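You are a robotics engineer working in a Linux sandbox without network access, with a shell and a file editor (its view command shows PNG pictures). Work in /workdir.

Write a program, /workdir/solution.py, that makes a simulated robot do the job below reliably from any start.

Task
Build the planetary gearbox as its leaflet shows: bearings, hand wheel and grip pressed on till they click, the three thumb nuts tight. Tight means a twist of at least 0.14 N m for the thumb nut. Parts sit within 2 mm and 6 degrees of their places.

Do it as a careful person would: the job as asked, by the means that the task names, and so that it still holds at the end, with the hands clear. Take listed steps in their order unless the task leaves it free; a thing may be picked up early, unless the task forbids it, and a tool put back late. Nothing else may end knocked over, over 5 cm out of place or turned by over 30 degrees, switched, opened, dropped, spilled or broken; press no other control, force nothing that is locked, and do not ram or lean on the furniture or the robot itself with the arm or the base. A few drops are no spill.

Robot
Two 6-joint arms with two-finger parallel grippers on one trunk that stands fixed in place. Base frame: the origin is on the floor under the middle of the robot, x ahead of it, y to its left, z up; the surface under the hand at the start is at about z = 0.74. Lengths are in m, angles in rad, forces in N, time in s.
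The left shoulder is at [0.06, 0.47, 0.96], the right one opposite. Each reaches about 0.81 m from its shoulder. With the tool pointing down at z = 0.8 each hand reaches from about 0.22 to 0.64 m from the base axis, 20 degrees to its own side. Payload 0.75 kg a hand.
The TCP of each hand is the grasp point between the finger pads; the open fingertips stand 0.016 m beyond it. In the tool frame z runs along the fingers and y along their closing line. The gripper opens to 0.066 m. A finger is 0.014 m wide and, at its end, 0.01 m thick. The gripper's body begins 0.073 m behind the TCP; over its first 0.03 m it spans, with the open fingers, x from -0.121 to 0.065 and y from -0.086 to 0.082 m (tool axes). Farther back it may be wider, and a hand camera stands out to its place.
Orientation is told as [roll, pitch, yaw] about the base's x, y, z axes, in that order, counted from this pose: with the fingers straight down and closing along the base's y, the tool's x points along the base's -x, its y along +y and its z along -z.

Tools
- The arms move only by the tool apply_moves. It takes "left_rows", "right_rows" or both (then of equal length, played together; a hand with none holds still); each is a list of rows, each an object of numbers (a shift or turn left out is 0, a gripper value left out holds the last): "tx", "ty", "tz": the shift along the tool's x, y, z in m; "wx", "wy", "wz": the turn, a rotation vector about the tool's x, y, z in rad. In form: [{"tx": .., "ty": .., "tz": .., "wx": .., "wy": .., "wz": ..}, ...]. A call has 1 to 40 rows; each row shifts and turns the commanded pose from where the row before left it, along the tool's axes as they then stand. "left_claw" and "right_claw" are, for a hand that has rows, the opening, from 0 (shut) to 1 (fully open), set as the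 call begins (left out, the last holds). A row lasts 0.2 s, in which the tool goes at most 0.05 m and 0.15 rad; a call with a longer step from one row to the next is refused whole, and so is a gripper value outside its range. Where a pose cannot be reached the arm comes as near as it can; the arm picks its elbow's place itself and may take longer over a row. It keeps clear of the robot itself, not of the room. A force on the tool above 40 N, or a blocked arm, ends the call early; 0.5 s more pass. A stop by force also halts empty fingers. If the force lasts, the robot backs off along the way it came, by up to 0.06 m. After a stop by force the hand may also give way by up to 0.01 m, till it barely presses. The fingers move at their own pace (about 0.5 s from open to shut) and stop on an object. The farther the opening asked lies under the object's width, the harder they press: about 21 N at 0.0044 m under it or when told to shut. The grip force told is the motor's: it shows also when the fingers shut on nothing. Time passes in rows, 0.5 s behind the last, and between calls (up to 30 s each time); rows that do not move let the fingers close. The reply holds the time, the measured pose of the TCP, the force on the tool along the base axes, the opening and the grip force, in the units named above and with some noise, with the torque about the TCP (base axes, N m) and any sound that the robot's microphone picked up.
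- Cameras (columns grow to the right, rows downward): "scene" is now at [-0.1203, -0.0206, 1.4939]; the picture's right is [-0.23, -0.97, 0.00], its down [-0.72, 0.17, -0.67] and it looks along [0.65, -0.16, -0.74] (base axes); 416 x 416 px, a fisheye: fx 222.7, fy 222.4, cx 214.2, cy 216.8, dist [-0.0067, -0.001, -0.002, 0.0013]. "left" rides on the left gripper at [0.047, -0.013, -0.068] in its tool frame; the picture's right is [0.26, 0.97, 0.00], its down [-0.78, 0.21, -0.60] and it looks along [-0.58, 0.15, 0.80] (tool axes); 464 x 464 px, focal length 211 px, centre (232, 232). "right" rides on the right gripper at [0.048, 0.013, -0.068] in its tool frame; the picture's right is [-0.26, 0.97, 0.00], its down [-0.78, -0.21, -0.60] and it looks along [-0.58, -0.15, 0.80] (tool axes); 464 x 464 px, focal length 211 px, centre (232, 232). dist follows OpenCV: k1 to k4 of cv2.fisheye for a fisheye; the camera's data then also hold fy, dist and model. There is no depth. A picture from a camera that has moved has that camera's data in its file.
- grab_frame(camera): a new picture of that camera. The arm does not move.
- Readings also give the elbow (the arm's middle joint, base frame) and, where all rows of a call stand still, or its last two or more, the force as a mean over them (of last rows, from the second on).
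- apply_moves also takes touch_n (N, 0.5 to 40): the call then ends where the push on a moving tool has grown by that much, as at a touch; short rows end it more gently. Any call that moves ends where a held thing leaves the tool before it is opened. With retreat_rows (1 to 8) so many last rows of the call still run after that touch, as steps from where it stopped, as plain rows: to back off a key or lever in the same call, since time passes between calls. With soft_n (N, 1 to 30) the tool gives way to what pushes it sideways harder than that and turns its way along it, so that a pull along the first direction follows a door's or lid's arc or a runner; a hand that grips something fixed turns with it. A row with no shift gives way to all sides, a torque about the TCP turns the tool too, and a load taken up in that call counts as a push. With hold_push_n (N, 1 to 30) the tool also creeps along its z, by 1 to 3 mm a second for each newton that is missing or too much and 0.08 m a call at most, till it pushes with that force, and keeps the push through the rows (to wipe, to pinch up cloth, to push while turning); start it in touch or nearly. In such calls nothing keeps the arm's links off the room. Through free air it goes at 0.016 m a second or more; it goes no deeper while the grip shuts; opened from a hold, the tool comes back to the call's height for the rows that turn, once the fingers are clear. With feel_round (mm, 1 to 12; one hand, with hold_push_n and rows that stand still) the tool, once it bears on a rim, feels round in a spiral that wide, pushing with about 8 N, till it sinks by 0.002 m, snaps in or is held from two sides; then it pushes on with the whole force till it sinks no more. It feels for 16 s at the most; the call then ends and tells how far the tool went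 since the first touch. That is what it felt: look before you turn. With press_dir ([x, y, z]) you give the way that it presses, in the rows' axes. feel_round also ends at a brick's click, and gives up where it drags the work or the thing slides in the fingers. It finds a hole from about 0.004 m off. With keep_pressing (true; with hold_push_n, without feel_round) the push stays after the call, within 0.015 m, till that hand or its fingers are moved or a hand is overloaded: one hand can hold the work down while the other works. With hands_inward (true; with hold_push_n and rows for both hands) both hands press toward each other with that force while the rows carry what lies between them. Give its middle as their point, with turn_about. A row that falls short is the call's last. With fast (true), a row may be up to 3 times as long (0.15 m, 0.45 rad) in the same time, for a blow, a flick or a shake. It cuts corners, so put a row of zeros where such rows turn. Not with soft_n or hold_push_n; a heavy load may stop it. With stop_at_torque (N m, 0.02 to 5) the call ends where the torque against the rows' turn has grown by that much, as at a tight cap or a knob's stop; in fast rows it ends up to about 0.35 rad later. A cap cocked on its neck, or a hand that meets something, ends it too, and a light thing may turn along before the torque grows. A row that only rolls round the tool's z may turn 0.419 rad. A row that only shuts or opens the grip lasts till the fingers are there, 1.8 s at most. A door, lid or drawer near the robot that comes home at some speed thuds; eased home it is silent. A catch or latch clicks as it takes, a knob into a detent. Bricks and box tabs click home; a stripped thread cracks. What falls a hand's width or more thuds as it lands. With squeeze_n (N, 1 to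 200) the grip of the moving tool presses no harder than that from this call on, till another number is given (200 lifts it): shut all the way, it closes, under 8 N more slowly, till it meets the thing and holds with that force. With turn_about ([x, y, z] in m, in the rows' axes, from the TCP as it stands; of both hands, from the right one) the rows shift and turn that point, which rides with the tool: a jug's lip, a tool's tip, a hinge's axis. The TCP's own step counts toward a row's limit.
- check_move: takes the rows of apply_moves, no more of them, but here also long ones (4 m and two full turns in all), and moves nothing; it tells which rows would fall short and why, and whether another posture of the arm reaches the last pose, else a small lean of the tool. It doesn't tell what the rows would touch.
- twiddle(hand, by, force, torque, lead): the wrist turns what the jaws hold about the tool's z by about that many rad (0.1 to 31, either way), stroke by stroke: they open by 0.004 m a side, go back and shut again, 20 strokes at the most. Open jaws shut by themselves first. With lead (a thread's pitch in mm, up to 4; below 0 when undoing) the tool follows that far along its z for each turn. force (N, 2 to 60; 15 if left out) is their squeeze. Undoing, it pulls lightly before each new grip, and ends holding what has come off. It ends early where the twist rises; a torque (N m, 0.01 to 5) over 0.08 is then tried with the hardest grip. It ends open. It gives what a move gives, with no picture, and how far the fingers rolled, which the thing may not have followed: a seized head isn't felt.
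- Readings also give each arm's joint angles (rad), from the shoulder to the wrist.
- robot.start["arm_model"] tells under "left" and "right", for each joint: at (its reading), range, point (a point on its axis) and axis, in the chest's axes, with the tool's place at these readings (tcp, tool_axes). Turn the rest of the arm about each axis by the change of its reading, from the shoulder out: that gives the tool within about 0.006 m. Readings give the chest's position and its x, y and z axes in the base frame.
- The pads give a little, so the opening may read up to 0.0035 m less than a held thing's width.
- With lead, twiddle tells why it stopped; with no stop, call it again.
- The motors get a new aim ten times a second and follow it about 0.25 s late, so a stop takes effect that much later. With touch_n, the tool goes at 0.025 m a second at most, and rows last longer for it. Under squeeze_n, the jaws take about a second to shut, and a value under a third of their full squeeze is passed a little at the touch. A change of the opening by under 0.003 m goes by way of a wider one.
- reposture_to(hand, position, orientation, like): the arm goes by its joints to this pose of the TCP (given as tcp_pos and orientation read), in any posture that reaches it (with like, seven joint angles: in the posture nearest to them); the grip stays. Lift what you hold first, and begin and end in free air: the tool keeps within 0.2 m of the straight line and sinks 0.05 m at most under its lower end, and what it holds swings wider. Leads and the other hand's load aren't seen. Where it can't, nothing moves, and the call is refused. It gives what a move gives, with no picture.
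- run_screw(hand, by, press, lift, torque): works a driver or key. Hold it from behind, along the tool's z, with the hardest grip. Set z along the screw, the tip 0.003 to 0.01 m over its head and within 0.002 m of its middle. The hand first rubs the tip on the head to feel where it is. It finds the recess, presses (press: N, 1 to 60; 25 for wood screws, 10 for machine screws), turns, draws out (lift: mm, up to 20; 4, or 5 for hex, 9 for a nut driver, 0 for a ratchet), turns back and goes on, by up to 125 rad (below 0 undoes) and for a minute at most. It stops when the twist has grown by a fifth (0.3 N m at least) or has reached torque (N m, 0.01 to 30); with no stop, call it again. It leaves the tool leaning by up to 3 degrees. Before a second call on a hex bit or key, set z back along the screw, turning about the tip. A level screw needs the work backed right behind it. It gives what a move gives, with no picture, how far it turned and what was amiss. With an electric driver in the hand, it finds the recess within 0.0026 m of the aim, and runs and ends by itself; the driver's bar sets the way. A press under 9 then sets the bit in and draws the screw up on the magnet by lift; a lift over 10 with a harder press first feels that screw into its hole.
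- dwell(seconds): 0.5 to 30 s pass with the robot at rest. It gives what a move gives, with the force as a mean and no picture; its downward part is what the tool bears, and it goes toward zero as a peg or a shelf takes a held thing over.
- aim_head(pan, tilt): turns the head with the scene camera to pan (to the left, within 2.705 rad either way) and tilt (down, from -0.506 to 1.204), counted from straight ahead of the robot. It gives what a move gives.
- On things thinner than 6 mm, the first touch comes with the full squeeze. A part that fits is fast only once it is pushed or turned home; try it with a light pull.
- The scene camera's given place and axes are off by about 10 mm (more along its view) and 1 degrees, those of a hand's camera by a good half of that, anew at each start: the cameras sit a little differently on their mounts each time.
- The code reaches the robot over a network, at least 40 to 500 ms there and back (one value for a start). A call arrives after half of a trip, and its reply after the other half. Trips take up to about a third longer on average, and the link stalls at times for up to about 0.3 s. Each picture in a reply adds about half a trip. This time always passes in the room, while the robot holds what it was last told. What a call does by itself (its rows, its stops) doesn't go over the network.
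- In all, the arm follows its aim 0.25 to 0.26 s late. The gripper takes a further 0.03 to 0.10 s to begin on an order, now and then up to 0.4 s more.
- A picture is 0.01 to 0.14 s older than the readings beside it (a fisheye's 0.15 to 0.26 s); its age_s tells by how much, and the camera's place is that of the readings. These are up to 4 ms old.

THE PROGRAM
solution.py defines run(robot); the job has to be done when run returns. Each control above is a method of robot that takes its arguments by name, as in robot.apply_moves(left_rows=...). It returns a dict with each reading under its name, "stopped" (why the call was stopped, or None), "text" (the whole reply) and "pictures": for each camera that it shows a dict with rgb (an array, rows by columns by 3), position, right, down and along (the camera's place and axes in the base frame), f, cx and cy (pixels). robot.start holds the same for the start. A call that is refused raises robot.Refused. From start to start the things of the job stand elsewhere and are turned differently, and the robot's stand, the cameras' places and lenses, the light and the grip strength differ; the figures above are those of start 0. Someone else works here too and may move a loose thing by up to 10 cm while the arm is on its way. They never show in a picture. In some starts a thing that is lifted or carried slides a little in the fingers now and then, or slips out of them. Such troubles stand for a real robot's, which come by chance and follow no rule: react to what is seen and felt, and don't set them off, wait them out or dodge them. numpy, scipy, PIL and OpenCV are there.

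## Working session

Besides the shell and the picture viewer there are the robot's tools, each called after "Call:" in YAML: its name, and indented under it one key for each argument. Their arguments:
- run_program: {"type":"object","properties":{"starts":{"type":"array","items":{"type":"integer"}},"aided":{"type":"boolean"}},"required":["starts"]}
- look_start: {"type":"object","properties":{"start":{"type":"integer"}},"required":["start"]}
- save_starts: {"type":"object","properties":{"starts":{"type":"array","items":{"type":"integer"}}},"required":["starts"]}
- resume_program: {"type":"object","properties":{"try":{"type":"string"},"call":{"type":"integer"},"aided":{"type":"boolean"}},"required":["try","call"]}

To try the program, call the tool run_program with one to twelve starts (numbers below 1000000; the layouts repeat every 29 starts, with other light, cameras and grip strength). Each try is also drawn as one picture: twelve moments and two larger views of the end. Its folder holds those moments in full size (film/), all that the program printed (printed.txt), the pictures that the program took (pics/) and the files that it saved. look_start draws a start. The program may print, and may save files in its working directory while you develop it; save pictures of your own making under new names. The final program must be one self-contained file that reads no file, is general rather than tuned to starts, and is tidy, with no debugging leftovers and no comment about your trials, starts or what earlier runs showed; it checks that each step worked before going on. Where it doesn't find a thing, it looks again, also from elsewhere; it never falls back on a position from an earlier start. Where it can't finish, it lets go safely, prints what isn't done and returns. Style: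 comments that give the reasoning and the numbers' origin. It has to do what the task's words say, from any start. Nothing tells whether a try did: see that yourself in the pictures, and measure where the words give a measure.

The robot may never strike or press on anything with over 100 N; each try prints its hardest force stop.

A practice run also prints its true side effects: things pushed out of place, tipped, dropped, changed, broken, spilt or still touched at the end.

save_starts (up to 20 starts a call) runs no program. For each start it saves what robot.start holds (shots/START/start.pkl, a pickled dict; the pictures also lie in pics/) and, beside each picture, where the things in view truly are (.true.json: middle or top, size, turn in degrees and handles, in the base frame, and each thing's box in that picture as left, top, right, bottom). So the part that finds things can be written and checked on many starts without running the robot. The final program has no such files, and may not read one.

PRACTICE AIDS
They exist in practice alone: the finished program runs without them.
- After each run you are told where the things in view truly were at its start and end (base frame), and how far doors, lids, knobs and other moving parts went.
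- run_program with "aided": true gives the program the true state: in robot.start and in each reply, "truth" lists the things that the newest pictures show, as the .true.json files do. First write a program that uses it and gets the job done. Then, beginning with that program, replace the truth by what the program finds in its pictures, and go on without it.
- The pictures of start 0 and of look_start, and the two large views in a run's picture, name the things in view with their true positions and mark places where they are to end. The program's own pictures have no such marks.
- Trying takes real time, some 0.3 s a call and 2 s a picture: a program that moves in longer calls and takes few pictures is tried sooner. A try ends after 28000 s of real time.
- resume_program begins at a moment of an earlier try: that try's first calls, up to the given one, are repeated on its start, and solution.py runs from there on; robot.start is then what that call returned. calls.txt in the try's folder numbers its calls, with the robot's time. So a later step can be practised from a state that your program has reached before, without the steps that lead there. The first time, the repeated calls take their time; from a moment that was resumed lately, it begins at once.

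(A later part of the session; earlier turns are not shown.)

```bash
cd /workdir; wc -l src/*.py; cat src/g_find.py
```

```text
   139 src/a_geom.py
   273 src/b_arm.py
   260 src/c_vision.py
   198 src/d_shapes.py
   122 src/e_calib.py
   309 src/f_plan.py
   165 src/g_find.py
   628 src/h_job.py
  2094 total


# ---------------------------------------------------------------- finding the mat and the parts

TABLE_TINT = np.array([0.09, -0.06, 0.12])  # the grey table beside the tan mat, as tint() tells them


def find_mat(shots, base):
    """The rectangle that holds the most of the colour that lies round the base."""
    out = np.linalg.norm(GROUND - base[:2, 3], axis=2)
    votes, views = np.zeros(out.shape), np.full(out.shape, 0.1)
    for group in shots:  # each camera has its own colour cast
        maps = (overhead(arm.picture(*shot), MAT) for arm, *shot in group)
        maps = [(logs[..., 0] - logs[..., 2], seen) for logs, seen in maps]
        tan = np.median(np.concatenate([warm[seen & (out > 0.085) & (out < 0.105)] for warm, seen in maps]))
        for warm, seen in maps:
            votes += seen * np.clip(1 + 2 * (warm - tan) / (TABLE_TINT[2] - TABLE_TINT[1]), -1, 1)
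            views += seen
    found, offsets = [], np.dstack(np.mgrid[-70:71, -130:131]) * 2 * CELL
    for yaw in np.arange(-0.2, 0.2, 0.006):
        inside = (np.abs(offsets @ turn(2, yaw)[:2, :2]) < MAT_SIZE / 2).all(2)
        score = correlate((votes / views)[::2, ::2], inside / inside.sum())
        found.append((score.max(), yaw, GROUND[::2, ::2][np.unravel_index(score.argmax(), score.shape)]))
    _, yaw, middle = max(found, key=lambda rectangle: rectangle[0])
    return shift(*middle, MAT) @ turn(2, yaw)


class Survey:
    """A picture laid on the plane of the parts' middles and sorted by colour."""

    HEIGHT = MAT + 6 * MM

    def __init__(self, picture, bench):
        self.eye, self.bench = picture.camera[:3, 3], bench
        logs, seen = overhead(picture, self.HEIGHT)
        below = self.onto(np.dstack([GROUND, np.full(seen.shape, self.HEIGHT)]), MAT)
        self.inside = bench.inside(np.dstack([below, np.zeros(seen.shape)]))
        self.seen = seen & bench.region & ~self.paint(bench.gearbox, bench.base, 4 * MM)
        ground = self.seen & (self.inside > -0.03)
        tints = tint(logs)
        plain = tints - (self.inside < 0)[..., None] * TABLE_TINT
        usual = np.median(plain[ground][::5], axis=0) if ground.any() else np.zeros(3)
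        # The light falls unevenly, so brightness counts from the middle value within 45 mm.
        coarse = np.where(self.seen, plain[..., 0] - usual[0], 0)[::4, ::4]
        local = cv2.medianBlur(np.clip(128 + 100 * coarse, 78, 178).astype(np.uint8), 15) / 100 - 1.28
        light = plain[..., 0] - usual[0] - cv2.resize(local, seen.shape[::-1])
        _, red, blue = (tints - usual).transpose(2, 0, 1)
        on_mat = self.inside > 3 * MM
        grey = (np.abs(red + 0.06) < 0.12) & (np.abs(blue - 0.11) < 0.12) & (blue - red > 0.11 * on_mat)
        seal = ((red > 0.17) & (blue > -0.1)).astype(np.uint8)
        # Each limit lies about midway between the part's colour and the nearest other, as the pictures show them.
        masks = {
            "gold": (blue < -0.3) | (blue < -0.1) & (light > 0.35),
            "red": (red > 0.45) & (blue > -0.15),
            "seal": cv2.dilate(cv2.morphologyEx(seal, cv2.MORPH_CLOSE, np.ones((9, 9))), np.ones((3, 3))) > 0,
            "teal": (red < -0.35) & (blue < -0.55 * red),
            "blue": (red < -0.12) & (blue > 0.28) & (blue > -0.55 * red),
            "black": (light < np.where(on_mat, np.where(grey, -0.2, -0.6), -0.35)) & (blue > -0.1) & (red < 0.25) & (red > -0.25),
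            "white": grey & ((light > 0.2) | on_mat & (light > -0.15))}
        for axis in bench.mat[:2, :2].T:  # the mat's side, its shadow and the floor beyond the table are long, dark bands
            line = cv2.line(np.zeros((41, 41), np.uint8), *(tuple(np.round(20 + end * axis[::-1]).astype(int).tolist())
                                                            for end in (-20, 20)), 1)
            wide = cv2.dilate((masks["black"] & seen).view(np.uint8), np.ones((3, 3)))
            masks["black"] &= cv2.morphologyEx(wide, cv2.MORPH_OPEN, line) == 0
        self.masks = {colour: mask & self.seen for colour, mask in masks.items()}

    def onto(self, points, height):
        """Where the rays to these points meet a level plane."""
        return self.eye[:2] + (points - self.eye)[..., :2] * (height - self.eye[2]) / (points - self.eye)[..., 2:]

    def paint(self, shape, X, margin=0.0, corner=(0, 0), size=GROUND.shape[:2]):
        """The cells that a shape at X covers, in a window of the plane."""
        def fill(circles, value):
            cells = (self.onto(carry(X, circles), self.HEIGHT) - GROUND[0, 0]) / CELL - corner
            cv2.fillConvexPoly(mask, cv2.convexHull(np.round(8 * cells[:, ::-1]).astype(np.int32)), value, shift=3)

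        mask, circle = np.zeros(size, np.uint8), np.c_[polar(1, YAWS[::2]), np.zeros(18)]
        for x, y, low, high, radius, bore in shape.solids:
            fill(np.vstack([circle * (radius + margin - CELL / 2) + [x, y, z] for z in (low, high)]), 1)
            if shape is RING.shape:  # only the ring's bore is wide enough to show the ground
                fill(circle * bore + [x, y, (low + high) / 2], 0)
        return mask > 0

    def match(self, kind, X, reach):
        """Slide a part's silhouette by up to that many cells: its colour should fill it and end at it. Returns the
        best agreement (1 at most), the pose there, and the share of the silhouette that the picture shows."""
        half = int((kind.radius + 0.8 * kind.height) / CELL) + 6
        middle = np.round((self.onto(X[:3, 3], self.HEIGHT) - GROUND[0, 0]) / CELL).astype(int)
        body = self.paint(kind.shape, X, corner=middle - half, size=(2 * half + 1,) * 2)
        out = cv2.distanceTransform((~body).view(np.uint8), cv2.DIST_L2, 3)
        band = (out > 1.5) & (out < 5.5)
        window = np.float32([[1, 0, half + reach - middle[1]], [0, 1, half + reach - middle[0]]])
        colour, seen = (cv2.warpAffine(mask.view(np.uint8), window, (2 * (half + reach) + 1,) * 2, flags=0)
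                        for mask in (self.masks[kind.colour], self.seen))
        kernel = body / (body.sum() + 1) - 1.5 * band / (band.sum() + 1)
        score = cv2.matchTemplate(np.where(seen, colour, 0.3).astype(np.float32), kernel.astype(np.float32), cv2.TM_CCORR)
        i, j = np.unravel_index(score.argmax(), score.shape)
        shown = (seen[i:i + len(body), j:j + len(body)] * body).sum() / (body.sum() + 1)
        return score[i, j], shift((i - reach) * CELL, (j - reach) * CELL) @ X, shown

    def patches(self, kind):
        """The middles of the few patches of a kind's colour that are most nearly of its size."""
        cells = int((kind.radius + 0.016) / (2 * CELL))
        out = np.hypot(*np.mgrid[-cells:cells + 1, -cells:cells + 1]) * 2 * CELL - kind.radius
        disc, band = out < 0, (out > 6 * MM) & (out < 15 * MM)
        mask = cv2.blur(self.masks[kind.colour].astype(np.float32), (3, 3))[::2, ::2]
        score = correlate(mask, disc / disc.sum() - 1.5 * band / band.sum())
        for _ in range(kind.count + 3):
            point = GROUND[::2, ::2][np.unravel_index(score.argmax(), score.shape)]
            if score.max() < (0.1 if kind.radius > 0.04 else 0.25):  # ring and carrier fill a third of their disc
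                break
            score[np.square(GROUND[::2, ::2] - point).sum(2) < (kind.radius + 8 * MM) ** 2] = 0
            yield point

    def parts(self, kinds):
        """The parts that the picture seems to show."""
        found = []
        for kind in kinds:
            for point in self.patches(kind):
                tries = [self.match(kind, X, 4 + int(kind.radius / 0.005))
                         for X in self.bench.attitudes(kind, point, coarse=True)]
                score, X, _ = max(tries, key=lambda guess: guess[0] - 0.05 * (tilt(guess[1]) > 1))
                score, X, _ = self.match(kind, self.bench.settle(kind, X), 3)
                found.append(Part(kind, X, score, np.linalg.norm(X[:3, 3] - self.eye)))
        return found


def note(picture, bench):
    """Bring the loose parts and the bare ground up to date with a picture; the nearer picture counts."""
    survey, fitted = Survey(picture, bench), [seat.kind for seat in bench.fitted]
    parts = survey.parts([kind for kind in KINDS if fitted.count(kind) < kind.count])
    for part in bench.loose:
        score, X, shown = survey.match(part.kind, part.pose, 8)
        distance = np.linalg.norm(X[:3, 3] - survey.eye)
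        if shown > 0.9 and (distance < part.distance + 0.02 or score < 0.1 and distance < 0.3):
            part = Part(part.kind, X, score, distance)
        parts.append(part)
    bench.loose = []
    for part in sorted(parts, key=lambda part: -part.score):
        # Bits of a large part look like small ones, so a doubtful small part leaves room for a larger.
        taken = [other for other in bench.loose if other.score > 0.8 or other.kind.radius >= part.kind.radius]
        taken += [mirage for mirage in bench.mirages if mirage.kind is part.kind and part.score < 0.8]
        wanted = part.score > 0.35 and sum(other.kind is part.kind for other in bench.loose) < part.kind.count + 3
        if wanted and not any(part.overlaps(other) for other in taken):
            bench.loose.append(part)
    near = survey.seen & (np.square(GROUND - survey.eye[:2]).sum(2) < 0.22 ** 2)
    clutter = cv2.morphologyEx(np.any(list(survey.masks.values()), 0).view(np.uint8), cv2.MORPH_OPEN, np.ones((2, 2)))
    for part in bench.loose:
        if part.score > 0.7:
            clutter[survey.paint(part.kind.shape, part.pose, 3 * MM)] = 0
    bench.clutter[near] = clutter[near]


def locate(picture, part, bench):
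    """Fit a part that lies within 6 mm of where it was thought to be, however it rests."""
    kind, others = part.kind, bench.things(part.middle, 0.06, part)
    poses, fits = bench.attitudes(kind, part.middle), []
    for low, high in ((-1, 0.01), (0.01, 1), (1, 3), (3, 4)):  # level, leaning, on its side, on its head
        group = [X for X in poses if low < tilt(X) <= high]
        for X in picture.search(kind.shape, group, lattice(6 * MM, 1 * MM, LEVEL), 3, others) if group else ():
            sway = 0.08 if high == 1 else 0.01
            trust = weights(sway, sway, 0.1, 3 * MM, 3 * MM, 2 * MM + kind.perch)
            fits.append(picture.fit(kind.shape, bench.settle(kind, X), trust, (4, 3, 2, 2), others))
    # Parts mostly stand level, so a picture has to speak clearly for anything else.
    return max(fits, key=lambda fit: fit.support * (1 - 0.1 * (tilt(fit.pose) > 0.09) - 0.1 * (tilt(fit.pose) > 2.6)))
```

```bash
cd /workdir; cat src/f_plan.py; cat ed.py; cat t_su.py
```

```text
# ---------------------------------------------------------------- what lies where, and how the hands get at it

PAD = np.array([3.0, 0, 10]) * MM  # the middle of the patch with which the fingertips hold a thing
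AXIS_PAD = np.array([0.0, 0, 10]) * MM  # a nut is held on the wrist's axis instead
SLACK = 14 * MM  # how much wider than a part the fingers open
MAT_SIZE = np.array([0.32, 0.70])
YAWS = np.arange(36) * np.pi / 18
PITCHES = np.arange(-11, 18) * 0.05  # farther either way, the gripper's body would come down on the table
BODY = np.array([(x, y, -73) for x in np.linspace(-121, 65, 13) for y in np.linspace(-86, 82, 12)]) * MM
FINGER = np.array([(x, y, 16 - back) for back in (0, 5, 11, 18, 26, 36, 48, 62)  # as seen, and at least 14 by 10
                   for x in np.linspace(min(-7, -0.7 - 0.361 * back), 9.3 + 0.167 * back, 4)
                   for y in np.linspace(0, max(10, 0.52 * back), 3)]) * MM


def finger_points(opening, tips=False):
    points = (FINGER[:12] if tips else FINGER) + [0, opening / 2, 0]
    return np.vstack([points, points * [1, -1, 1]])


def lowest(kind, X):
    """The height of a part's lowest point."""
    x, y, low, high, radius, _ = np.array(kind.shape.solids).T
    return min((carry(X, np.c_[x, y, z])[:, 2] - radius * np.sin(tilt(X))).min() for z in (low, high))


def upright(X):
    return tilt(X) < 0.09


def lying(X):
    return 1 < tilt(X) < 2.4


def level(X, height):
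    return shift(*X[:2, 3], height) @ turn(2, heading(X[:, 0]))


def lean(X):
    """How far a tool is from pointing straight down."""
    return np.pi - tilt(X)


def needed_pitch(arm, point):
    """The least pitch with which an arm can work at a point."""
    yaw = heading(point - arm.shoulder)
    return next((pitch for pitch in PITCHES[11:] if arm.works(hand_pose(point, yaw, pitch))), np.inf)


def off_trunk(X):
    """How far the gripper's body, as two balls, is from the robot's own beam, which ends at x = 0.16 and z = 0.82."""
    x, _, z = carry(X, np.array([[0, 0, -0.07], [-0.114, 0, -0.1]])).T
    return (np.hypot(np.maximum(x - 0.16, 0), np.maximum(z - 0.82, 0)) - [0.085, 0.035]).min()


def span(kind, in_hand):
    """How wide a part is between the fingers."""
    if kind is CARRIER and np.hypot(*carry(inv(in_hand), PAD)[:2]) > 0.031:  # by an eye
        return 21 * MM
    slant = min(1.0, abs(in_hand[1, 2]))
    return kind.width * np.sqrt(1 - slant ** 2) + min(kind.height, 0.025) * slant


def cells(points):
    return tuple(np.clip(np.round((points[..., :2] - GROUND[0, 0]) / CELL), 0, np.array(GROUND.shape[:2]) - 1)
                 .astype(int).T)


class Bench:
    """The mat, the gearbox as far as it is built, and the loose parts."""

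    def __init__(self):
        self.mat = self.region = self.base = None
        self.gearbox, self.fitted, self.loose = base_shape(), [], []
        self.mirages = []  # what looked like a part from afar, and did not from nearby
        self.clutter = np.ones(GROUND.shape[:2], bool)  # where the ground is not known to be bare: pegs, above all
        self.pegs = []  # where bearings were taken from
        self.spurned = []  # tool poses that have failed

    def lay_out(self, mat):
        """Parts may lie on the mat or beside it: between the table's edges, the wall and the leaflet."""
        x, y, _ = carry(inv(mat), np.dstack([GROUND, np.zeros(GROUND.shape[:2])])).transpose(2, 0, 1)
        self.mat, self.region = mat, (x > -0.2) & (x < 0.245) & (y > -0.58) & (y < 0.5)

    def add(self, seat):
        """Bearings and the carrier have no play on the base, so their edges help to follow it."""
        self.fitted.append(seat)
        self.gearbox.join(seat.kind.shape, seat.pose, edges=seat.kind in (BEARING, CARRIER))

    def place(self, seat):
        return self.base @ seat.pose

    def inside(self, points):
        """How far within the mat's outline points are."""
        return (MAT_SIZE / 2 - np.abs(carry(inv(self.mat), points)[..., :2])).min(-1)

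    def floor(self, points, margin=0.0):
        return np.where(self.inside(points) > -margin, MAT, TABLE)

    def settle(self, kind, X):
        """The pose lowered onto the ground: a level part on what is under its middle, another under its low side."""
        point = X[:3, 3] + kind.radius * X[2, 2] * np.r_[X[:2, 2], 0] / max(np.sin(tilt(X)), 0.1)
        return raised(X, self.floor(point) + kind.perch * upright(X) - lowest(kind, X))

    def grounded(self, kind, X, picture):
        """A fitted pose, with its distance from the camera put right: a blurred outline that is a third of a pixel
        off makes a small part seem 2 mm farther, while the arm knows the ground's height to about 1.5 mm."""
        middle = carry(X, UP * min(kind.height, 0.016) / 2)
        lift = (self.settle(kind, X) - X)[2, 3]
        height = middle[2] + lift - kind.perch * (upright(X) and lift > kind.perch / 2)  # it may be off its peg
        astride = self.outward(kind, middle) is not None and not upright(X)
        return slid(X, picture.camera[:3, 3], middle, UP, height, 0.6 * (kind.radius < 0.015) * (not astride))

    def remove(self, part):
        """Strike a part off the loose ones, and whatever was thought to lie in its place."""
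        self.loose = [other for other in self.loose if not part.overlaps(other)]

    def discard(self, part):
        self.loose = [other for other in self.loose if other is not part]
        self.mirages.append(part)

    def outward(self, kind, point):
        """The way off the mat, if a part there may be astride its edge."""
        local = carry(inv(self.mat), np.r_[point[:2], 0])[:2]
        over = np.abs(local) - MAT_SIZE / 2
        if -8 * MM < over.max() < kind.radius + 6 * MM:
            return heading(self.mat[:2, over.argmax()] * np.sign(local[over.argmax()]))
        return None

    def attitudes(self, kind, point, coarse=False):
        """The poses in which a part may rest about a point: level, leaning off the mat's edge, or fallen over."""
        leans, outward = [(0.0, 0.0)], self.outward(kind, point)
        if outward is not None:  # the mat is 8 mm thick, and the part rests on it with at least its radius
            steepest = 0.9 if kind is NUT else min(0.9, 0.009 / kind.radius)
            leans += [(steepest * share, outward) for share in ((0.8,) if coarse else (0.3, 0.5, 0.7, 0.85, 1))]
        for fall in kind.falls:
            leans += [(fall, yaw) for yaw in (YAWS[:1] if fall == HEAD else YAWS[::4 if coarse else 1])]
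        spins = {CARRIER: YAWS[:24] / 2, WHEEL: YAWS[:1 if coarse else 36]}.get(kind, [0])
        centre = UP * min(kind.height, 0.016) / 2
        return [self.settle(kind, shift(*point[:2]) @ turn(2, yaw) @ turn(1, slope) @ turn(2, spin) @ shift(*-centre))
                for slope, yaw in leans for spin in spins]

    def things(self, point, reach, but=None):
        """The shapes and poses of what surely stands within reach of a point."""
        sure = [part for part in self.loose if part is not but and part.score > 0.7]
        return [(shape, X) for shape, X, size in [(self.gearbox, self.base, 0.075)]
                + [(part.kind.shape, part.pose, max(part.kind.radius, part.kind.height)) for part in sure]
                if np.hypot(*(X[:2, 3] - point[:2])) < reach + size]

    def room(self, X, opening, but=None):
        """The hand's clearance. The body is far from the TCP, where errors are larger, and keeps 4 mm more."""
        fingers, body = carry(X, finger_points(opening)), carry(X, BODY)
        room = min(0.02, (body[:, 2] - self.floor(body)).min() - 4 * MM)
        for points, reach, spare in ((fingers, 0.07, 0), (body[body[:, 2] < MAT + 0.12], 0.18, 4 * MM)):
            for shape, Y in self.things(X[:3, 3], reach, but) if len(points) else ():
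                room = min(room, shape.distance(carry(inv(Y), points)).min() - spare)
        return room

    def trespass(self, X):
        """How far the gripper's body reaches toward what borders on the table. Counted from the mat's middle, a wall
        stands 0.6 m to the left, and the leaflet leans back from about 0.23 m behind; 0.03 m are kept from both."""
        x, y, z = carry(inv(self.mat) @ X, BODY).T
        return np.maximum(np.where(np.abs(y) < 0.36, x - 0.2 - 0.33 * z, -1), 3 * (y - 0.57)).max()

    def cost(self, arm, X, opening, but=None):
        """How awkward a pose is, in rad of pitch; infinite if it will not do. Under 0.8 rad at the elbow, friction
        makes the hand hunt by millimetres."""
        if not arm.works(X):
            return np.inf
        room, q = self.room(X, opening, but), arm.inverse(X)
        if room < -1.5 * MM:  # the points on the fingers overstate them by more than that
            return np.inf
        failed = sum(np.linalg.norm(gap(X, Y) / ([0.4] * 3 + [0.02] * 3)) < 1 for Y in self.spurned)
        return (0.5 * lean(X) + 60 * max(0, 6 * MM - room) + 0.05 * abs(q[5]) + 0.1 * abs(q[3]) + 0.5 * failed
                + 0.45 * max(0, 1 - q[2]) + 2 * max(0, 0.8 - q[2]) + 3 * max(0, q[1] - 1.14)
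                + 20 * max(0, self.trespass(X)) + 90 * max(0, 0.012 - off_trunk(X)))

    def grasps(self, arm, part, pitch, cramped):
        """The (cost, tool pose, opening) of each way to take a part at that pitch, the best first. The pads go to
        the handle, or as near as keeps the fingertips off the ground and above the part's foot. Where it is cramped,
        the fingers open less, and may take the part askew or off their middle."""
        found, kind = [], part.kind
        pad = AXIS_PAD if kind is NUT else PAD
        for point, yaw, askew in handles(part):
            for aside in (0, -4 * MM, 4 * MM)[:3 if cramped else 1]:
                X = hand_pose(point, yaw, pitch) @ shift(*-pad) @ shift(x=aside)
                if askew > (0.6 if cramped else 0.2) or not arm.reaches(X):
                    continue
                opening = min(FULL_OPENING, span(kind, inv(X) @ part.pose) + SLACK / (1 + cramped))
                tips = carry(X, finger_points(opening, tips=True))
                ground = np.maximum(self.floor(tips, 2 * MM * (not cramped)), part.pose[2, 3] * upright(part.pose))
                X = raised(X, max(0.0, (ground + 1.5 * MM - tips[:, 2]).max()))
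                depth = point[2] - carry(X, finger_points(0, tips=True))[:, 2].min() - 2 * MM * lying(part.pose)
                if depth > -1 * MM:
                    found.append((self.cost(arm, X, opening, part) + 100 * max(0, 2.5 * MM - depth) + 2 * askew
                                  + 50 * abs(aside) + self.clutter[cells(tips)].mean() * (kind is not SUN), X, opening))
        return sorted((grasp for grasp in found if grasp[0] < np.inf), key=lambda grasp: grasp[0])

    def placing(self, arm, seat, in_hand):
        """The cost and the tool pose of the best way to bring a part that is held so to its seat."""
        kind = seat.kind
        poses = [self.place(seat) @ turn(2, spin) @ inv(in_hand)
                 for spin in (np.arange(0, 6.28, kind.period) if kind.period else YAWS)]
        if lean(poses[0]) > seat.steepest:
            return np.inf, None
        return min(((self.cost(arm, raised(X, seat.release), kind.width + SLACK) + 2 * lean(X) * (kind is NUT), X)
                    for X in poses), key=lambda placing: placing[0])

    def spots(self, kind, arm):
        """Bare places on the mat, each with the pitch that an arm needs there; the handiest first."""
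        free = cv2.distanceTransform((~self.clutter).view(np.uint8), cv2.DIST_L2, 3)[::10, ::10].ravel() * CELL
        points = np.c_[GROUND[::10, ::10].reshape(-1, 2), np.full(len(free), MAT)]
        free = np.minimum(free, self.inside(points))
        for shape, X in self.things(self.mat[:3, 3], 1):
            free = np.minimum(free, shape.distance(carry(inv(X), points + UP * 5 * MM)) - 8 * MM)
        for peg in self.pegs:
            free = np.minimum(free, np.linalg.norm(points - peg, axis=1) - 0.012)
        free -= kind.radius
        far = np.linalg.norm((points - arm.shoulder)[:, :2], axis=1)
        cost = 10 * np.maximum(0, far - 0.57) + 10 * np.maximum(0, 0.03 - free) + 0.5 * np.abs(far - 0.5)
        return [(cost[k], points[k]) for k in np.argsort(cost) if free[k] > 8 * MM]

    def raising(self, arm, kind, X):
        """The cost of taking a lying part up again with the hand leaning far enough over its top to stand it up."""
        if not lying(X):
            return 0.0
        poses = (hand_pose(X[:3, 3] + 0.01 * UP, heading(X[:, 2]) + flip, PITCHES[-1])
                 for flip in ((0, np.pi) if kind in (SPACER, BEARING) else (np.pi,)))
        return min(1.5, *(self.cost(arm, Y, kind.width + SLACK) for Y in poses))

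    def drawing(self, arms):
        """The shift over free ground, by 4 cm at most, that brings the farthest post within easy reach (0.55 m)."""
        def cost(way):
            middles = self.base[:3, 3] + np.outer((0.5, 1), way) + UP * 5 * MM
            rim = (middles[:, None] + np.c_[polar(0.075, YAWS), 0 * YAWS]).reshape(-1, 3)
            room = min((part.kind.shape.distance(carry(inv(part.pose), rim)).min() for part in self.loose
                        if part.score > 0.55), default=1)
            posts = carry(self.base, np.c_[POSTS * MM, np.zeros(3)]) + way
            far = np.min([np.linalg.norm((posts - arm.shoulder)[:, :2], axis=1) for arm in arms], 0).max()
            blocked = way.any() and (room < 8 * MM or self.inside(middles).min() < 0.065)
            return max(far, 0.55) + 0.1 * np.linalg.norm(way) + 0.015 * way.any() + blocked

        return min((way for way in lattice(0.04, 0.005, LEVEL) if np.linalg.norm(way) < 0.0405), key=cost)

    def setting(self, arm, kind, in_hand, spots):
        """The cost and the tool pose of the best way to set a held part down on one of the spots."""
        cost, pitch = righting(kind, in_hand)
        best, tried = (np.inf, None), 0
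        for spot_cost, spot in spots:
            if tried > 8 or cost + spot_cost > best[0]:
                break
            poses = []
            for yaw in YAWS[::3]:
                X = hand_pose(spot, yaw, pitch)
                X = shift(*(spot - carry(X @ in_hand, UP * min(kind.height, 0.016) / 2))[:2]) @ X
                tips = carry(X, finger_points(0, tips=True))[:, 2].min()
                poses.append(raised(X, MAT - min(lowest(kind, X @ in_hand), tips)))
            costs = [self.cost(arm, X, span(kind, in_hand) + SLACK) + cost + spot_cost for X in poses]
            costs = [c + (c < best[0] and self.raising(arm, kind, X @ in_hand)) for c, X in zip(costs, poses)]
            tried += min(costs) < np.inf
            if min(costs) < best[0]:
                best = min(costs), poses[np.argmin(costs)]
        return best


def righting(kind, in_hand):
    """The hand's pitch at which a held part is best set down, and what is still amiss with it then. It rights
    itself from 0.3 rad; one that cannot be brought so far in one go is laid on its side."""
    tilts = np.array([tilt(hand_pose(UP, 0, pitch) @ in_hand) for pitch in PITCHES])
    if kind in (SPACER, BEARING):  # either end will do
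        tilts = np.minimum(tilts, np.pi - tilts)
    costs = np.where(tilts < 0.35, 3 * tilts, 2 + 3 * np.abs(tilts - SIDE)) + 0.5 * np.abs(PITCHES)
    return costs.min(), PITCHES[costs.argmin()]


def handles(part):
    """The points at which the fingers may take a part, each with the hand's yaw and how far that is askew."""
    kind, X = part.kind, part.pose
    if kind is RING:  # by the rim, teeth and all
        frames = [X @ turn(2, yaw) @ shift(y=side * 0.0612) for yaw in YAWS[::2] for side in (-1, 1)]
        return [(carry(frame, UP * kind.level), heading(frame[:, 0]), 0) for frame in frames]
    if kind is CARRIER:  # by an arm, between hub and eye, or at need by the eye
        frames = [(X @ turn(2, k * kind.period) @ shift(x=out), flip, extra)
                  for k in range(3) for out, extra in ((0.022, 0), (0.0375, 0.21)) for flip in (0, np.pi)]
        return [(carry(frame, UP * kind.level), heading(frame[:, 0]) + flip + askew, max(abs(askew), extra))
                for frame, flip, extra in frames for askew in (0, -0.18, 0.18, -0.4, 0.4)]
    slants = np.abs(np.sin(tilt(X)) * np.sin(YAWS))  # across the axis, or else by the ends
    return [(carry(X, UP * kind.level), heading(X[:, 2]) + yaw, min(slant, np.sqrt(1 - slant ** 2)))
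            for yaw, slant in zip(YAWS, slants)]


def gripped(part, X):
    """A part's pose in a tool at X once the pads have drawn it into their middle and set it square."""
    in_hand, kind = inv(X) @ part.pose, part.kind
    handle = min((carry(inv(X), point) for point, *_ in handles(part)), key=lambda point: np.linalg.norm(point - PAD))
    axis = in_hand[:3, 2]
    by_arm = kind is CARRIER and span(kind, in_hand) == kind.width
    lines = [axis, handle - carry(in_hand, UP * kind.level)] if by_arm else [axis]
    square = [line * ([1, 0, 1] if abs(axis[1]) < 0.7 else [0, 1, 0]) for line in lines]
    spin = Rotation.align_vectors(square, lines, [1, 1000][:len(lines)])[0].as_rotvec()
    return righted(kind, nudge(shift(*handle * [1, 0, 1]), np.r_[spin, 0, 0, 0]) @ shift(*-handle) @ in_hand)


def righted(kind, in_hand):
    """A spacer or a bearing is the same either way up: count it from the end that points along the fingers."""
    if kind in (SPACER, BEARING) and in_hand[2, 2] > 0:
        return in_hand @ shift(z=kind.height) @ turn(0, np.pi)
    return in_hand
def sub(f,a,b):
    s=open(f).read(); assert s.count(a)==1,(f,a,s.count(a)); open(f,'w').write(s.replace(a,b))
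def between(f,a,b,new):
    s=open(f).read(); i=s.index(a); j=s.index(b,i); open(f,'w').write(s[:i]+new+s[j:])
A,B,C,D,E,F,G,H=['/workdir/src/'+x for x in('a_geom.py','b_arm.py','c_vision.py','d_shapes.py','e_calib.py','f_plan.py','g_find.py','h_job.py')]
"""first survey of logged runs against the truth: t_su.py 022 024"""
from rp import *
import sys
from multiprocessing import Pool
TK={'sun gear':SUN,'planet gear':PLANET,'ball bearing':BEARING,'ring gear':RING,'spacer':SPACER,'three-armed carrier':CARRIER,'thumb nut':NUT,'hand wheel':WHEEL,'crank grip':GRIP}
def one(d):
    cv2.setNumThreads(1)
    job,R,picture,order,later=calibrated(d); b=job.bench; T=[]
    for name,k,r in R.trace[:69]:
        for t in r.get('truth') or []:
            if t['name'] in TK and not any(u['name']==t['name'] and np.linalg.norm(np.subtract(u['centre'],t['centre']))<.005 for u in T): T.append(t)
    for n in order: note(picture(n),b)
    low=[];used=set()
    for t in T:
        c=[p for p in b.loose if p.kind.name==TK[t['name']].name and np.hypot(*(p.middle[:2]-t['centre'][:2]))<.025]; used|={id(p) for p in c}
        s=max([p.score for p in c],default=0)
        if s<.7: low.append('%s(%d,%d)t%d:%d'%(t['name'].split()[-1][:4]if 'gear' not in t['name'] else t['name'][:3],t['centre'][0]*100,t['centre'][1]*100,t['tilt'],s*100))
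    false=['%s(%d,%d):%d'%(p.kind.name[:4],*p.middle[:2]*100,p.score*100) for p in b.loose if id(p) not in used and p.score>(.35 if p.kind is SPACER else .6) and p.kind is not BEARING]
    return d[1:3]+'_'+d[9:]+' '+' '.join(low)+' | '+' '.join(false)
if __name__=='__main__':
    ds=[p.split('/')[1] for r in sys.argv[1:] for p in sorted(glob.glob(f'runs/{r}_start*/out.txt'))]
    with Pool(2) as P:
        for l in P.imap(one,ds): print(l[:190])
```

```bash
cd /workdir; cat src/h_job.py | head -330
```

```text
# ---------------------------------------------------------------- the job

TRAVEL = 0.90  # what hangs from the hand at this height clears the gearbox
HOVER = 8 * MM
TIGHT = 0.21  # N m: the 0.14 that the task asks for, and the 0.07 that the wrist's friction adds to the reading
STROKE = 2.85  # the wrist rolls this far either way
FARTHER = np.repeat([1, 30], 3)  # weighs a turn (rad) against a shift (m)
LEAD = 1.25 * MM * STROKE / np.pi  # how far a stroke takes a nut down its M8 thread


class GiveUp(Exception):
    """The job cannot go on."""


class Job:
    def __init__(self, robot):
        self.link, self.bench = Link(robot), Bench()
        self.arms = [Arm(self.link, side) for side in ("left", "right")]
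        self.arm = self.held = None  # the arm at work, and its part with the pose in the tool's frame

    # ------------------------------------------------------------ looking round

    def park(self, arm):
        """Out to the arm's own side, clear of the other arm and of the mat."""
        point = np.array([0.32, -0.44 * arm.sense, 1.0])
        arm.travel(hand_pose(point, heading(point - arm.shoulder), 0.3), 0.95, FULL_OPENING)

    def use(self, arm):
        if self.arm not in (None, arm):
            self.park(self.arm)
        self.arm = arm

    def tour(self, arm, poses):
        """A shot (arm, picture, joint readings, opening) from each pose."""
        self.use(arm)
        arm.travel(poses[0], TRAVEL, FULL_OPENING)
        shots = []
        for X in poses:
            arm.glide([X, X])
            shots.append((arm, arm.snap(), arm.joints, arm.width))
        return shots

    def overview(self, arm, lap):
        """Shots of an arm's half of the table; later laps look from nearer and from other sides."""
        ys = {"left": (0.44, 0.18), "right": (-0.34, -0.08)}[arm.side]
        aims = [(0.35, ys[0]), (0.55, ys[0]), (0.55, ys[1]), (0.35, ys[1])]
        if lap:
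            ys = np.linspace(ys[0], 0.05, 4)
            aims = [(x, y) for x, way in ((0.31, 1), (0.46, -1), (0.61, 1)) for y in ys[::way]]
        views = [(np.r_[aim, MAT], 0.24 if lap else 0.28, (0, 0.5, -0.5)[lap % 3]) for aim in aims]
        if self.bench.mat is None:  # with the wall's place unknown, the hand keeps square to it
            return self.tour(arm, [arm.view(point, distance) for point, distance, _ in views])
        return self.tour(arm, [self.viewpoint(arm, *view) for view in views])

    def search(self, lap):
        self.bench.mirages = []
        for arm in sorted(self.arms, key=lambda arm: arm is not self.arm):
            for _, *shot in self.overview(arm, lap):
                note(arm.picture(*shot), self.bench)

    def take_bearings(self):
        """Measure the cameras' mounts and the joints' errors, and find the base, the mat and the parts."""
        bench, mounts = self.bench, [arm.mount for arm in self.arms]
        self.park(self.arms[1])
        for lap in range(3):
            overview, fingers = [], []
            for arm, mount in zip(self.arms, mounts):
                shots = self.overview(arm, lap)
                fit = sight_fingers(np.mean([rgb for _, rgb, *_ in shots], 0), mount, arm.width)
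                arm.offsets, arm.sag, arm.mount = np.zeros(6), np.zeros(2), inv(fit.pose) @ mount
                overview, fingers = overview + shots, fingers + [(mount, fit)]
            base = shift(*max((spot_base(arm.picture(*shot)) for arm, *shot in overview), key=lambda spot: spot[0])[1], MAT)
            shots = []
            for arm in self.arms[::-1]:  # views that differ in every joint: distance, swing, pitch and roll
                views = [arm.view(base[:3, 3] + UP * 0.02, *view) for view in (
                    (0.2, 0, 0, -1.1), (0.17, -0.5, 0.3, -0.5), (0.24, 0, 0.5, 0), (0.17, 0, 0, 0),
                    (0.22, 0.5, 0.3, 0.5), (0.18, 0, 0, 1.1), (0.26, 0.3, 0.15, -0.3), (0.2, -0.3, 0.1, 0.6))]
                shots += self.tour(arm, [raised(X, max(0.0, 0.86 - X[2, 3])) for X in views])
            bench.base = measure_arms(self.arms, shots, fingers, base)
            if bench.base is not None:
                bench.lay_out(find_mat([[shot for shot in overview + shots[::3] if shot[0] is arm] for arm in self.arms],
                                       bench.base))
                for arm, *shot in shots[2::4] + overview:
                    note(arm.picture(*shot), bench)
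                return
        raise GiveUp("the base was not found")

    def draw_base(self):
        """A stretched arm is too coarse for the work on the posts, so a base that stands far out is slid nearer, by
        the post that leads the way."""
        bench, way = self.bench, self.bench.drawing(self.arms)
        if not way.any():
            return
        post = max(carry(bench.base, np.c_[POSTS, np.full(3, 35)] * MM), key=lambda post: post @ way)
        arm, X = self.stance(post, lambda pitch: PAD, (0.035,))
        X = self.approach(arm, X, 0.04, 0.035)
        if arm.lower(X[2, 3]) < 6 * MM:
            arm.grip(0, 3)
            start = arm.tool
            arm.glide([shift(*way * (k + 1) / 10) @ X for k in range(10)])
            bench.base = shift(*(arm.tool - start)[:2, 3]) @ bench.base
        arm.grip(0.035, 3)
        arm.rise(0.05)
        arm.travel(self.viewpoint(arm, bench.base[:3, 3], 0.2), TRAVEL, FULL_OPENING)
        self.observe()

    def viewpoint(self, arm, point, distance, swing=0.0, pitch=0.0):
        """A view of a point that keeps the hand clear, if need be with less swing and more pitch."""
        views = []
        for share, more in ((1, 0), (1, 0.2), (0, 0), (0, 0.2), (1, 0.4), (0, 0.4), (0, 0.6)):
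            X = arm.view(point, distance, swing * share, pitch + more)
            while self.bench.room(X, FULL_OPENING) < 12 * MM:
                X = raised(X, 0.01)
            views.append((max(0, self.bench.trespass(X)) + (not arm.reaches(X, 0.2)), X))
            if views[-1][0] == 0:
                break
        return min(views, key=lambda view: view[0])[1]

    def find(self, seat):
        """A loose part for a seat, as a close picture has just shown it. A doubtful one has to wait till the table
        has been searched for a better."""
        bench, kind, fitter = self.bench, seat.kind, self.fitter(seat)
        for lap, enough in enumerate((1.3, 1.1, 0.95)):
            if lap:
                self.search(lap)
            for _ in range(6):
                parts = [part for part in bench.loose if part.kind is kind]
                if not parts:
                    break
                part = max(parts, key=lambda part: min(part.score, 0.8) - 0.05 * tilt(part.pose)
                           - 0.15 * np.linalg.norm(part.middle - fitter.shoulder)
                           - 0.25 * sum(np.hypot(*(X[:2, 3] - part.middle[:2])) < 0.02 for X in bench.spurned))
                arm = fitter if needed_pitch(fitter, part.middle) < 0.5 else min(
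                    self.arms, key=lambda arm: np.linalg.norm(part.middle - arm.shoulder))
                self.use(arm)
                arm.travel(self.viewpoint(arm, part.middle, 0.17, (0, 0.4, -0.4)[lap]), TRAVEL, FULL_OPENING)
                picture, aim = arm.look(), part.middle
                note(picture, bench)
                near = [part for part in bench.loose if part.kind is kind and np.linalg.norm(part.middle - aim) < 0.03]
                for part in sorted(near, key=lambda part: np.linalg.norm(part.middle - aim)):
                    fit = locate(picture, part, bench)
                    if fit.share > 0.35 and fit.share + part.score > enough:
                        part.pose, part.score = bench.grounded(kind, fit.pose, picture), 1.0
                        bench.remove(part)
                        bench.loose.append(part)
                        return part
                    bench.discard(part)
        raise GiveUp(f"no {kind.name} was found")

    def fitter(self, seat):
        """The arm that has to lean the least at a seat."""
        return min(self.arms, key=lambda arm: needed_pitch(arm, carry(self.bench.place(seat), UP * 0.02)))

    def see_held(self, picture, first=False):
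        """Find how the part sits in the fingers. The pads fix it across, but it may slide and pivot on them. After
        the first sight, a poor one changes nothing, and one that agrees with it is averaged in."""
        arm, held, kind = self.arm, self.held, self.held.kind
        if not -5 * MM < arm.width - span(kind, held.pose) < 4 * MM:
            raise Mishap(f"the fingers' opening does not fit the {kind.name}")
        if kind is SPACER:  # it stands in front of the fingers, and has few edges to spare
            picture = Picture(picture.rgb, picture.camera, 0 * picture.covered)
        pad, guess = arm.tool @ shift(*PAD), arm.tool @ held.pose
        faint = kind.colour in ("black", "white")  # the way it was taken tells its tilt better than a picture does
        for steps, sway in ((0, 0.012) if faint else (4, 0.04), (11, 0.04)):  # caught on a pin, it may pivot by 0.9 rad
            trust = weights_in(pad, guess, 0.015, sway, 0.02 if kind is CARRIER else 0.1, 2 * MM, 0.4 * MM, 2 * MM)
            pivots = [pad @ turn(1, 0.08 * step) @ inv(pad) @ guess for step in range(-steps, steps + 1)]
            slides = picture.search(kind.shape, pivots, lattice(6 * MM, 1 * MM, pad[:3, ::2].T), 3)
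            fit = max([picture.fit(kind.shape, guess, trust, (4, 3, 2, 2))]
                      + [picture.fit(kind.shape, X, trust, (3, 2, 2)) for X in slides],
                      key=lambda fit: fit.support * (1 - min(0.2, np.linalg.norm(gap(fit.pose, guess) * FARTHER))))
            if fit.share > (0.5 - 0.1 * faint if first else 0.7 * held.score):
                break
        if first and fit.share < 0.3:
            raise Mishap(f"the {kind.name} does not show between the fingers")
        if kind.radius < 0.015:  # the plane between the pads tells a small part's distance better than its size does
            across, middle = pad[:3, 1], Part(kind, fit.pose).middle
            fit.pose = slid(fit.pose, picture.camera[:3, 3], middle, across, across @ pad[:3, 3], 0.8)
        change = gap(fit.pose, guess)
        if first or fit.share > 0.7 * held.score:
            agrees = not first and np.linalg.norm(change[:3]) < 0.05 and np.linalg.norm(change[3:]) < 1.5 * MM
            held.pose = inv(arm.tool) @ nudge(guess, change * (0.4 if agrees else 1))
            held.score = max(fit.share, held.score * (not first))
        return fit

    def see_base(self, picture, seat=None):
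        """Follow the base, which the part on a seat may hide. The pose is kept as this arm sees it here, with what
        error its calibration has left. The posts mirror their surroundings, which falsifies a single picture's yaw
        by up to a degree, so the yaw changes slowly unless a search shows clearly that the base has been moved."""
        bench, start = self.bench, level(self.bench.base, MAT)
        others = self.carried() + ([(seat.kind.shape, bench.place(seat))] if seat else [])
        trust = weights(0.002, 0.002, 0.0025 if self.held else 0.008, 3 * MM, 3 * MM, 0.4 * MM)
        fit = picture.fit(bench.gearbox, start, trust, (8, 6, 4, 3, 2, 2), others)
        trust[2, 2] = 1 / 0.03 ** 2
        for reach, spin in ((0, 0.2), (0.015, 0.3), (0.11, 1.05)):  # turned, dragged, or carried off by someone
            if not reach:
                places, around = [level(fit.pose, fit.pose[2, 3])], STILL
            elif fit.share < 0.45:
                places = picture.search(bench.gearbox, [start], lattice(reach, reach / 30, LEVEL), 2, others)
                around = lattice(3 * MM, 1.5 * MM, LEVEL)
            else:
                break
            for X in places:
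                spun = [X @ turn(2, angle) for angle in np.arange(-spin, spin, 0.025)]
                X, = picture.search(bench.gearbox, spun, around, 1, others)
                better = picture.fit(bench.gearbox, X, trust, (4, 3, 2, 2), others)
                if better.support > fit.support + 6:
                    fit = better
        if fit.share < 0.35:
            raise Mishap("the base does not show where it was")
        bench.base = level(fit.pose, fit.pose[2, 3])
        return fit

    def carried(self):
        return [(self.held.kind.shape, self.arm.tool @ self.held.pose)] if self.held else []

    def observe(self, seat=None):
        """Bring the held part and the base up to date, from a new picture."""
        picture = self.arm.look()
        if self.held:
            self.see_held(picture)
        self.see_base(picture, seat)
        return picture

    def see_crank(self, picture, seat):
        """Bring the grip's seat up to date, since the wheel is free to turn."""
        wheel = self.bench.fitted[-1]
        fit = self.sight(picture, wheel)
        if fit.share > 0.45:
            wheel.pose = level(inv(self.bench.base) @ fit.pose, wheel.pose[2, 3])
            seat.pose = shift(*carry(inv(self.bench.base) @ fit.pose, np.r_[CRANK, 10] * MM))

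    # ------------------------------------------------------------ taking and setting down

    def plan(self, part, seat):
        """The arm, tool pose and opening to take a part with: straight for its seat if that can be done, else for
        setting it down upright within the reach of the arm that works at the seat."""
        bench, kind, best = self.bench, part.kind, (np.inf,)
        spots, sequels = bench.spots(kind, self.fitter(seat)), {}
        for cramped in (False, True):
            for pitch in sorted([*PITCHES[1::2], 0.05, 0.15, 0.85], key=abs, reverse=bool(lying(part.pose))):
                if best[0] < 1.5 * cramped + 0.5 * abs(pitch) + 0.3:
                    continue
                for arm in self.arms:
                    for cost, X, opening in bench.grasps(arm, part, pitch, cramped)[:8]:
                        in_hand, cost = gripped(part, X), cost + 1.5 * cramped + 0.1 * (arm is not self.arm)
                        if cost > best[0]:
                            break
                        key = arm, *np.round(np.r_[in_hand[:3, 2] * 10, in_hand[:2, 3] * 50]), kind is WHEEL and cost
                        if key not in sequels:
                            sequels[key] = bench.placing(arm, seat, in_hand)[0]
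                            if sequels[key] == np.inf and cost + 1 + righting(kind, in_hand)[0] < best[0]:
                                sequels[key] = 1 + bench.setting(arm, kind, in_hand, spots)[0]
                        best = min(best, (cost + sequels[key], arm, X, opening), key=lambda way: way[0])
        if best[0] == np.inf:
            bench.discard(part)
            raise Mishap(f"no hand can get at this {kind.name}")
        return best[1:]

    def grasp(self, part, arm, X, opening):
        """Take a part with the tool at X, which follows the part as closer pictures correct its pose."""
        kind, handle, least = part.kind, carry(inv(part.pose) @ X, PAD), X[2, 3] - 2.5 * MM
        self.use(arm)
        self.bench.spurned.append(X)  # until the grasp is seen to hold
        arm.travel(raised(X, 0.046), TRAVEL, opening)
        for attempt in range(4):
            before = part.pose
            self.see_loose(arm.look(), part)
            X = follow_part(part, before, handle) @ X
            X[2, 3] = max(X[2, 3], least)
            if attempt and np.hypot(*(X - arm.tool)[:2, 3]) < 1.5 * MM:
                break
            arm.arrive(raised(X, 0.022), 1 * MM, 2)
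        if arm.lower(X[2, 3]) > 4 * MM:
            raise Mishap(f"the fingers did not get down beside the {kind.name}")
        arm.grip(0, 3)
        self.held = Part(kind, gripped(part, arm.tool))
        if arm.rise(0.04):
            raise Mishap(f"the {kind.name} did not come up")
        self.see_held(arm.look(), first=True)
        self.held.pose = righted(kind, self.held.pose)
        self.bench.remove(part)
        self.bench.spurned.pop()
        self.bench.pegs += [part.pose[:3, 3]] * (kind is BEARING)

    def see_loose(self, picture, part):
        kind, sway = part.kind, 0.01 if upright(part.pose) else 0.05
        others = self.bench.things(part.middle, 0.06, part)
        trust = weights(sway, sway, 0.05, 4 * MM, 4 * MM, 1.5 * MM + kind.perch / 2)
        fit = max((picture.fit(kind.shape, X, trust, (4, 3, 2, 2), others, part.pose)
                   for X in picture.search(kind.shape, [part.pose], lattice(10 * MM, 0.7 * MM, LEVEL), 3, others)),
                  key=lambda fit: fit.support)
        if fit.share < 0.35:
            raise Mishap(f"the {kind.name} is no longer where it was")
        part.pose = self.bench.grounded(kind, fit.pose, picture)
        return fit

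    def let_go(self):
        """Open the fingers well clear of the part, and lift them off it."""
        self.arm.grip(self.arm.width + SLACK + 1.5 * MM, 3)
        self.held = None
        self.arm.rise(0.04)

    def set_down(self, seat):
        arm, held = self.arm, self.held
        X = self.bench.setting(arm, held.kind, held.pose, self.bench.spots(held.kind, self.fitter(seat)))[1]
        if X is None:
            raise GiveUp(f"there is no place to set the {held.kind.name} down")
        arm.travel(raised(X, 0.03), TRAVEL)
        self.see_held(arm.look())
        arm.lower(arm.tool[2, 3] - lowest(held.kind, arm.tool @ held.pose) + MAT + 0.5 * MM)
        self.bench.loose.append(Part(held.kind, arm.tool @ held.pose, 1.0, 1.0))
        self.let_go()

    def fetch(self, seat):
        """Get a part into a hand that can take it to its seat; returns the tool's pose there."""
        for _ in range(5):
            if not self.held:
                part = self.find(seat)
                self.grasp(part, *self.plan(part, seat))
            cost, X = self.bench.placing(self.arm, seat, self.held.pose)
            if cost < np.inf:
                return X
            self.set_down(seat)
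        raise Mishap(f"the {seat.kind.name} could not be brought into a hold that suits its seat")

    # ------------------------------------------------------------ fitting

    def aligned(self, seat, X, twist=0.0):
```

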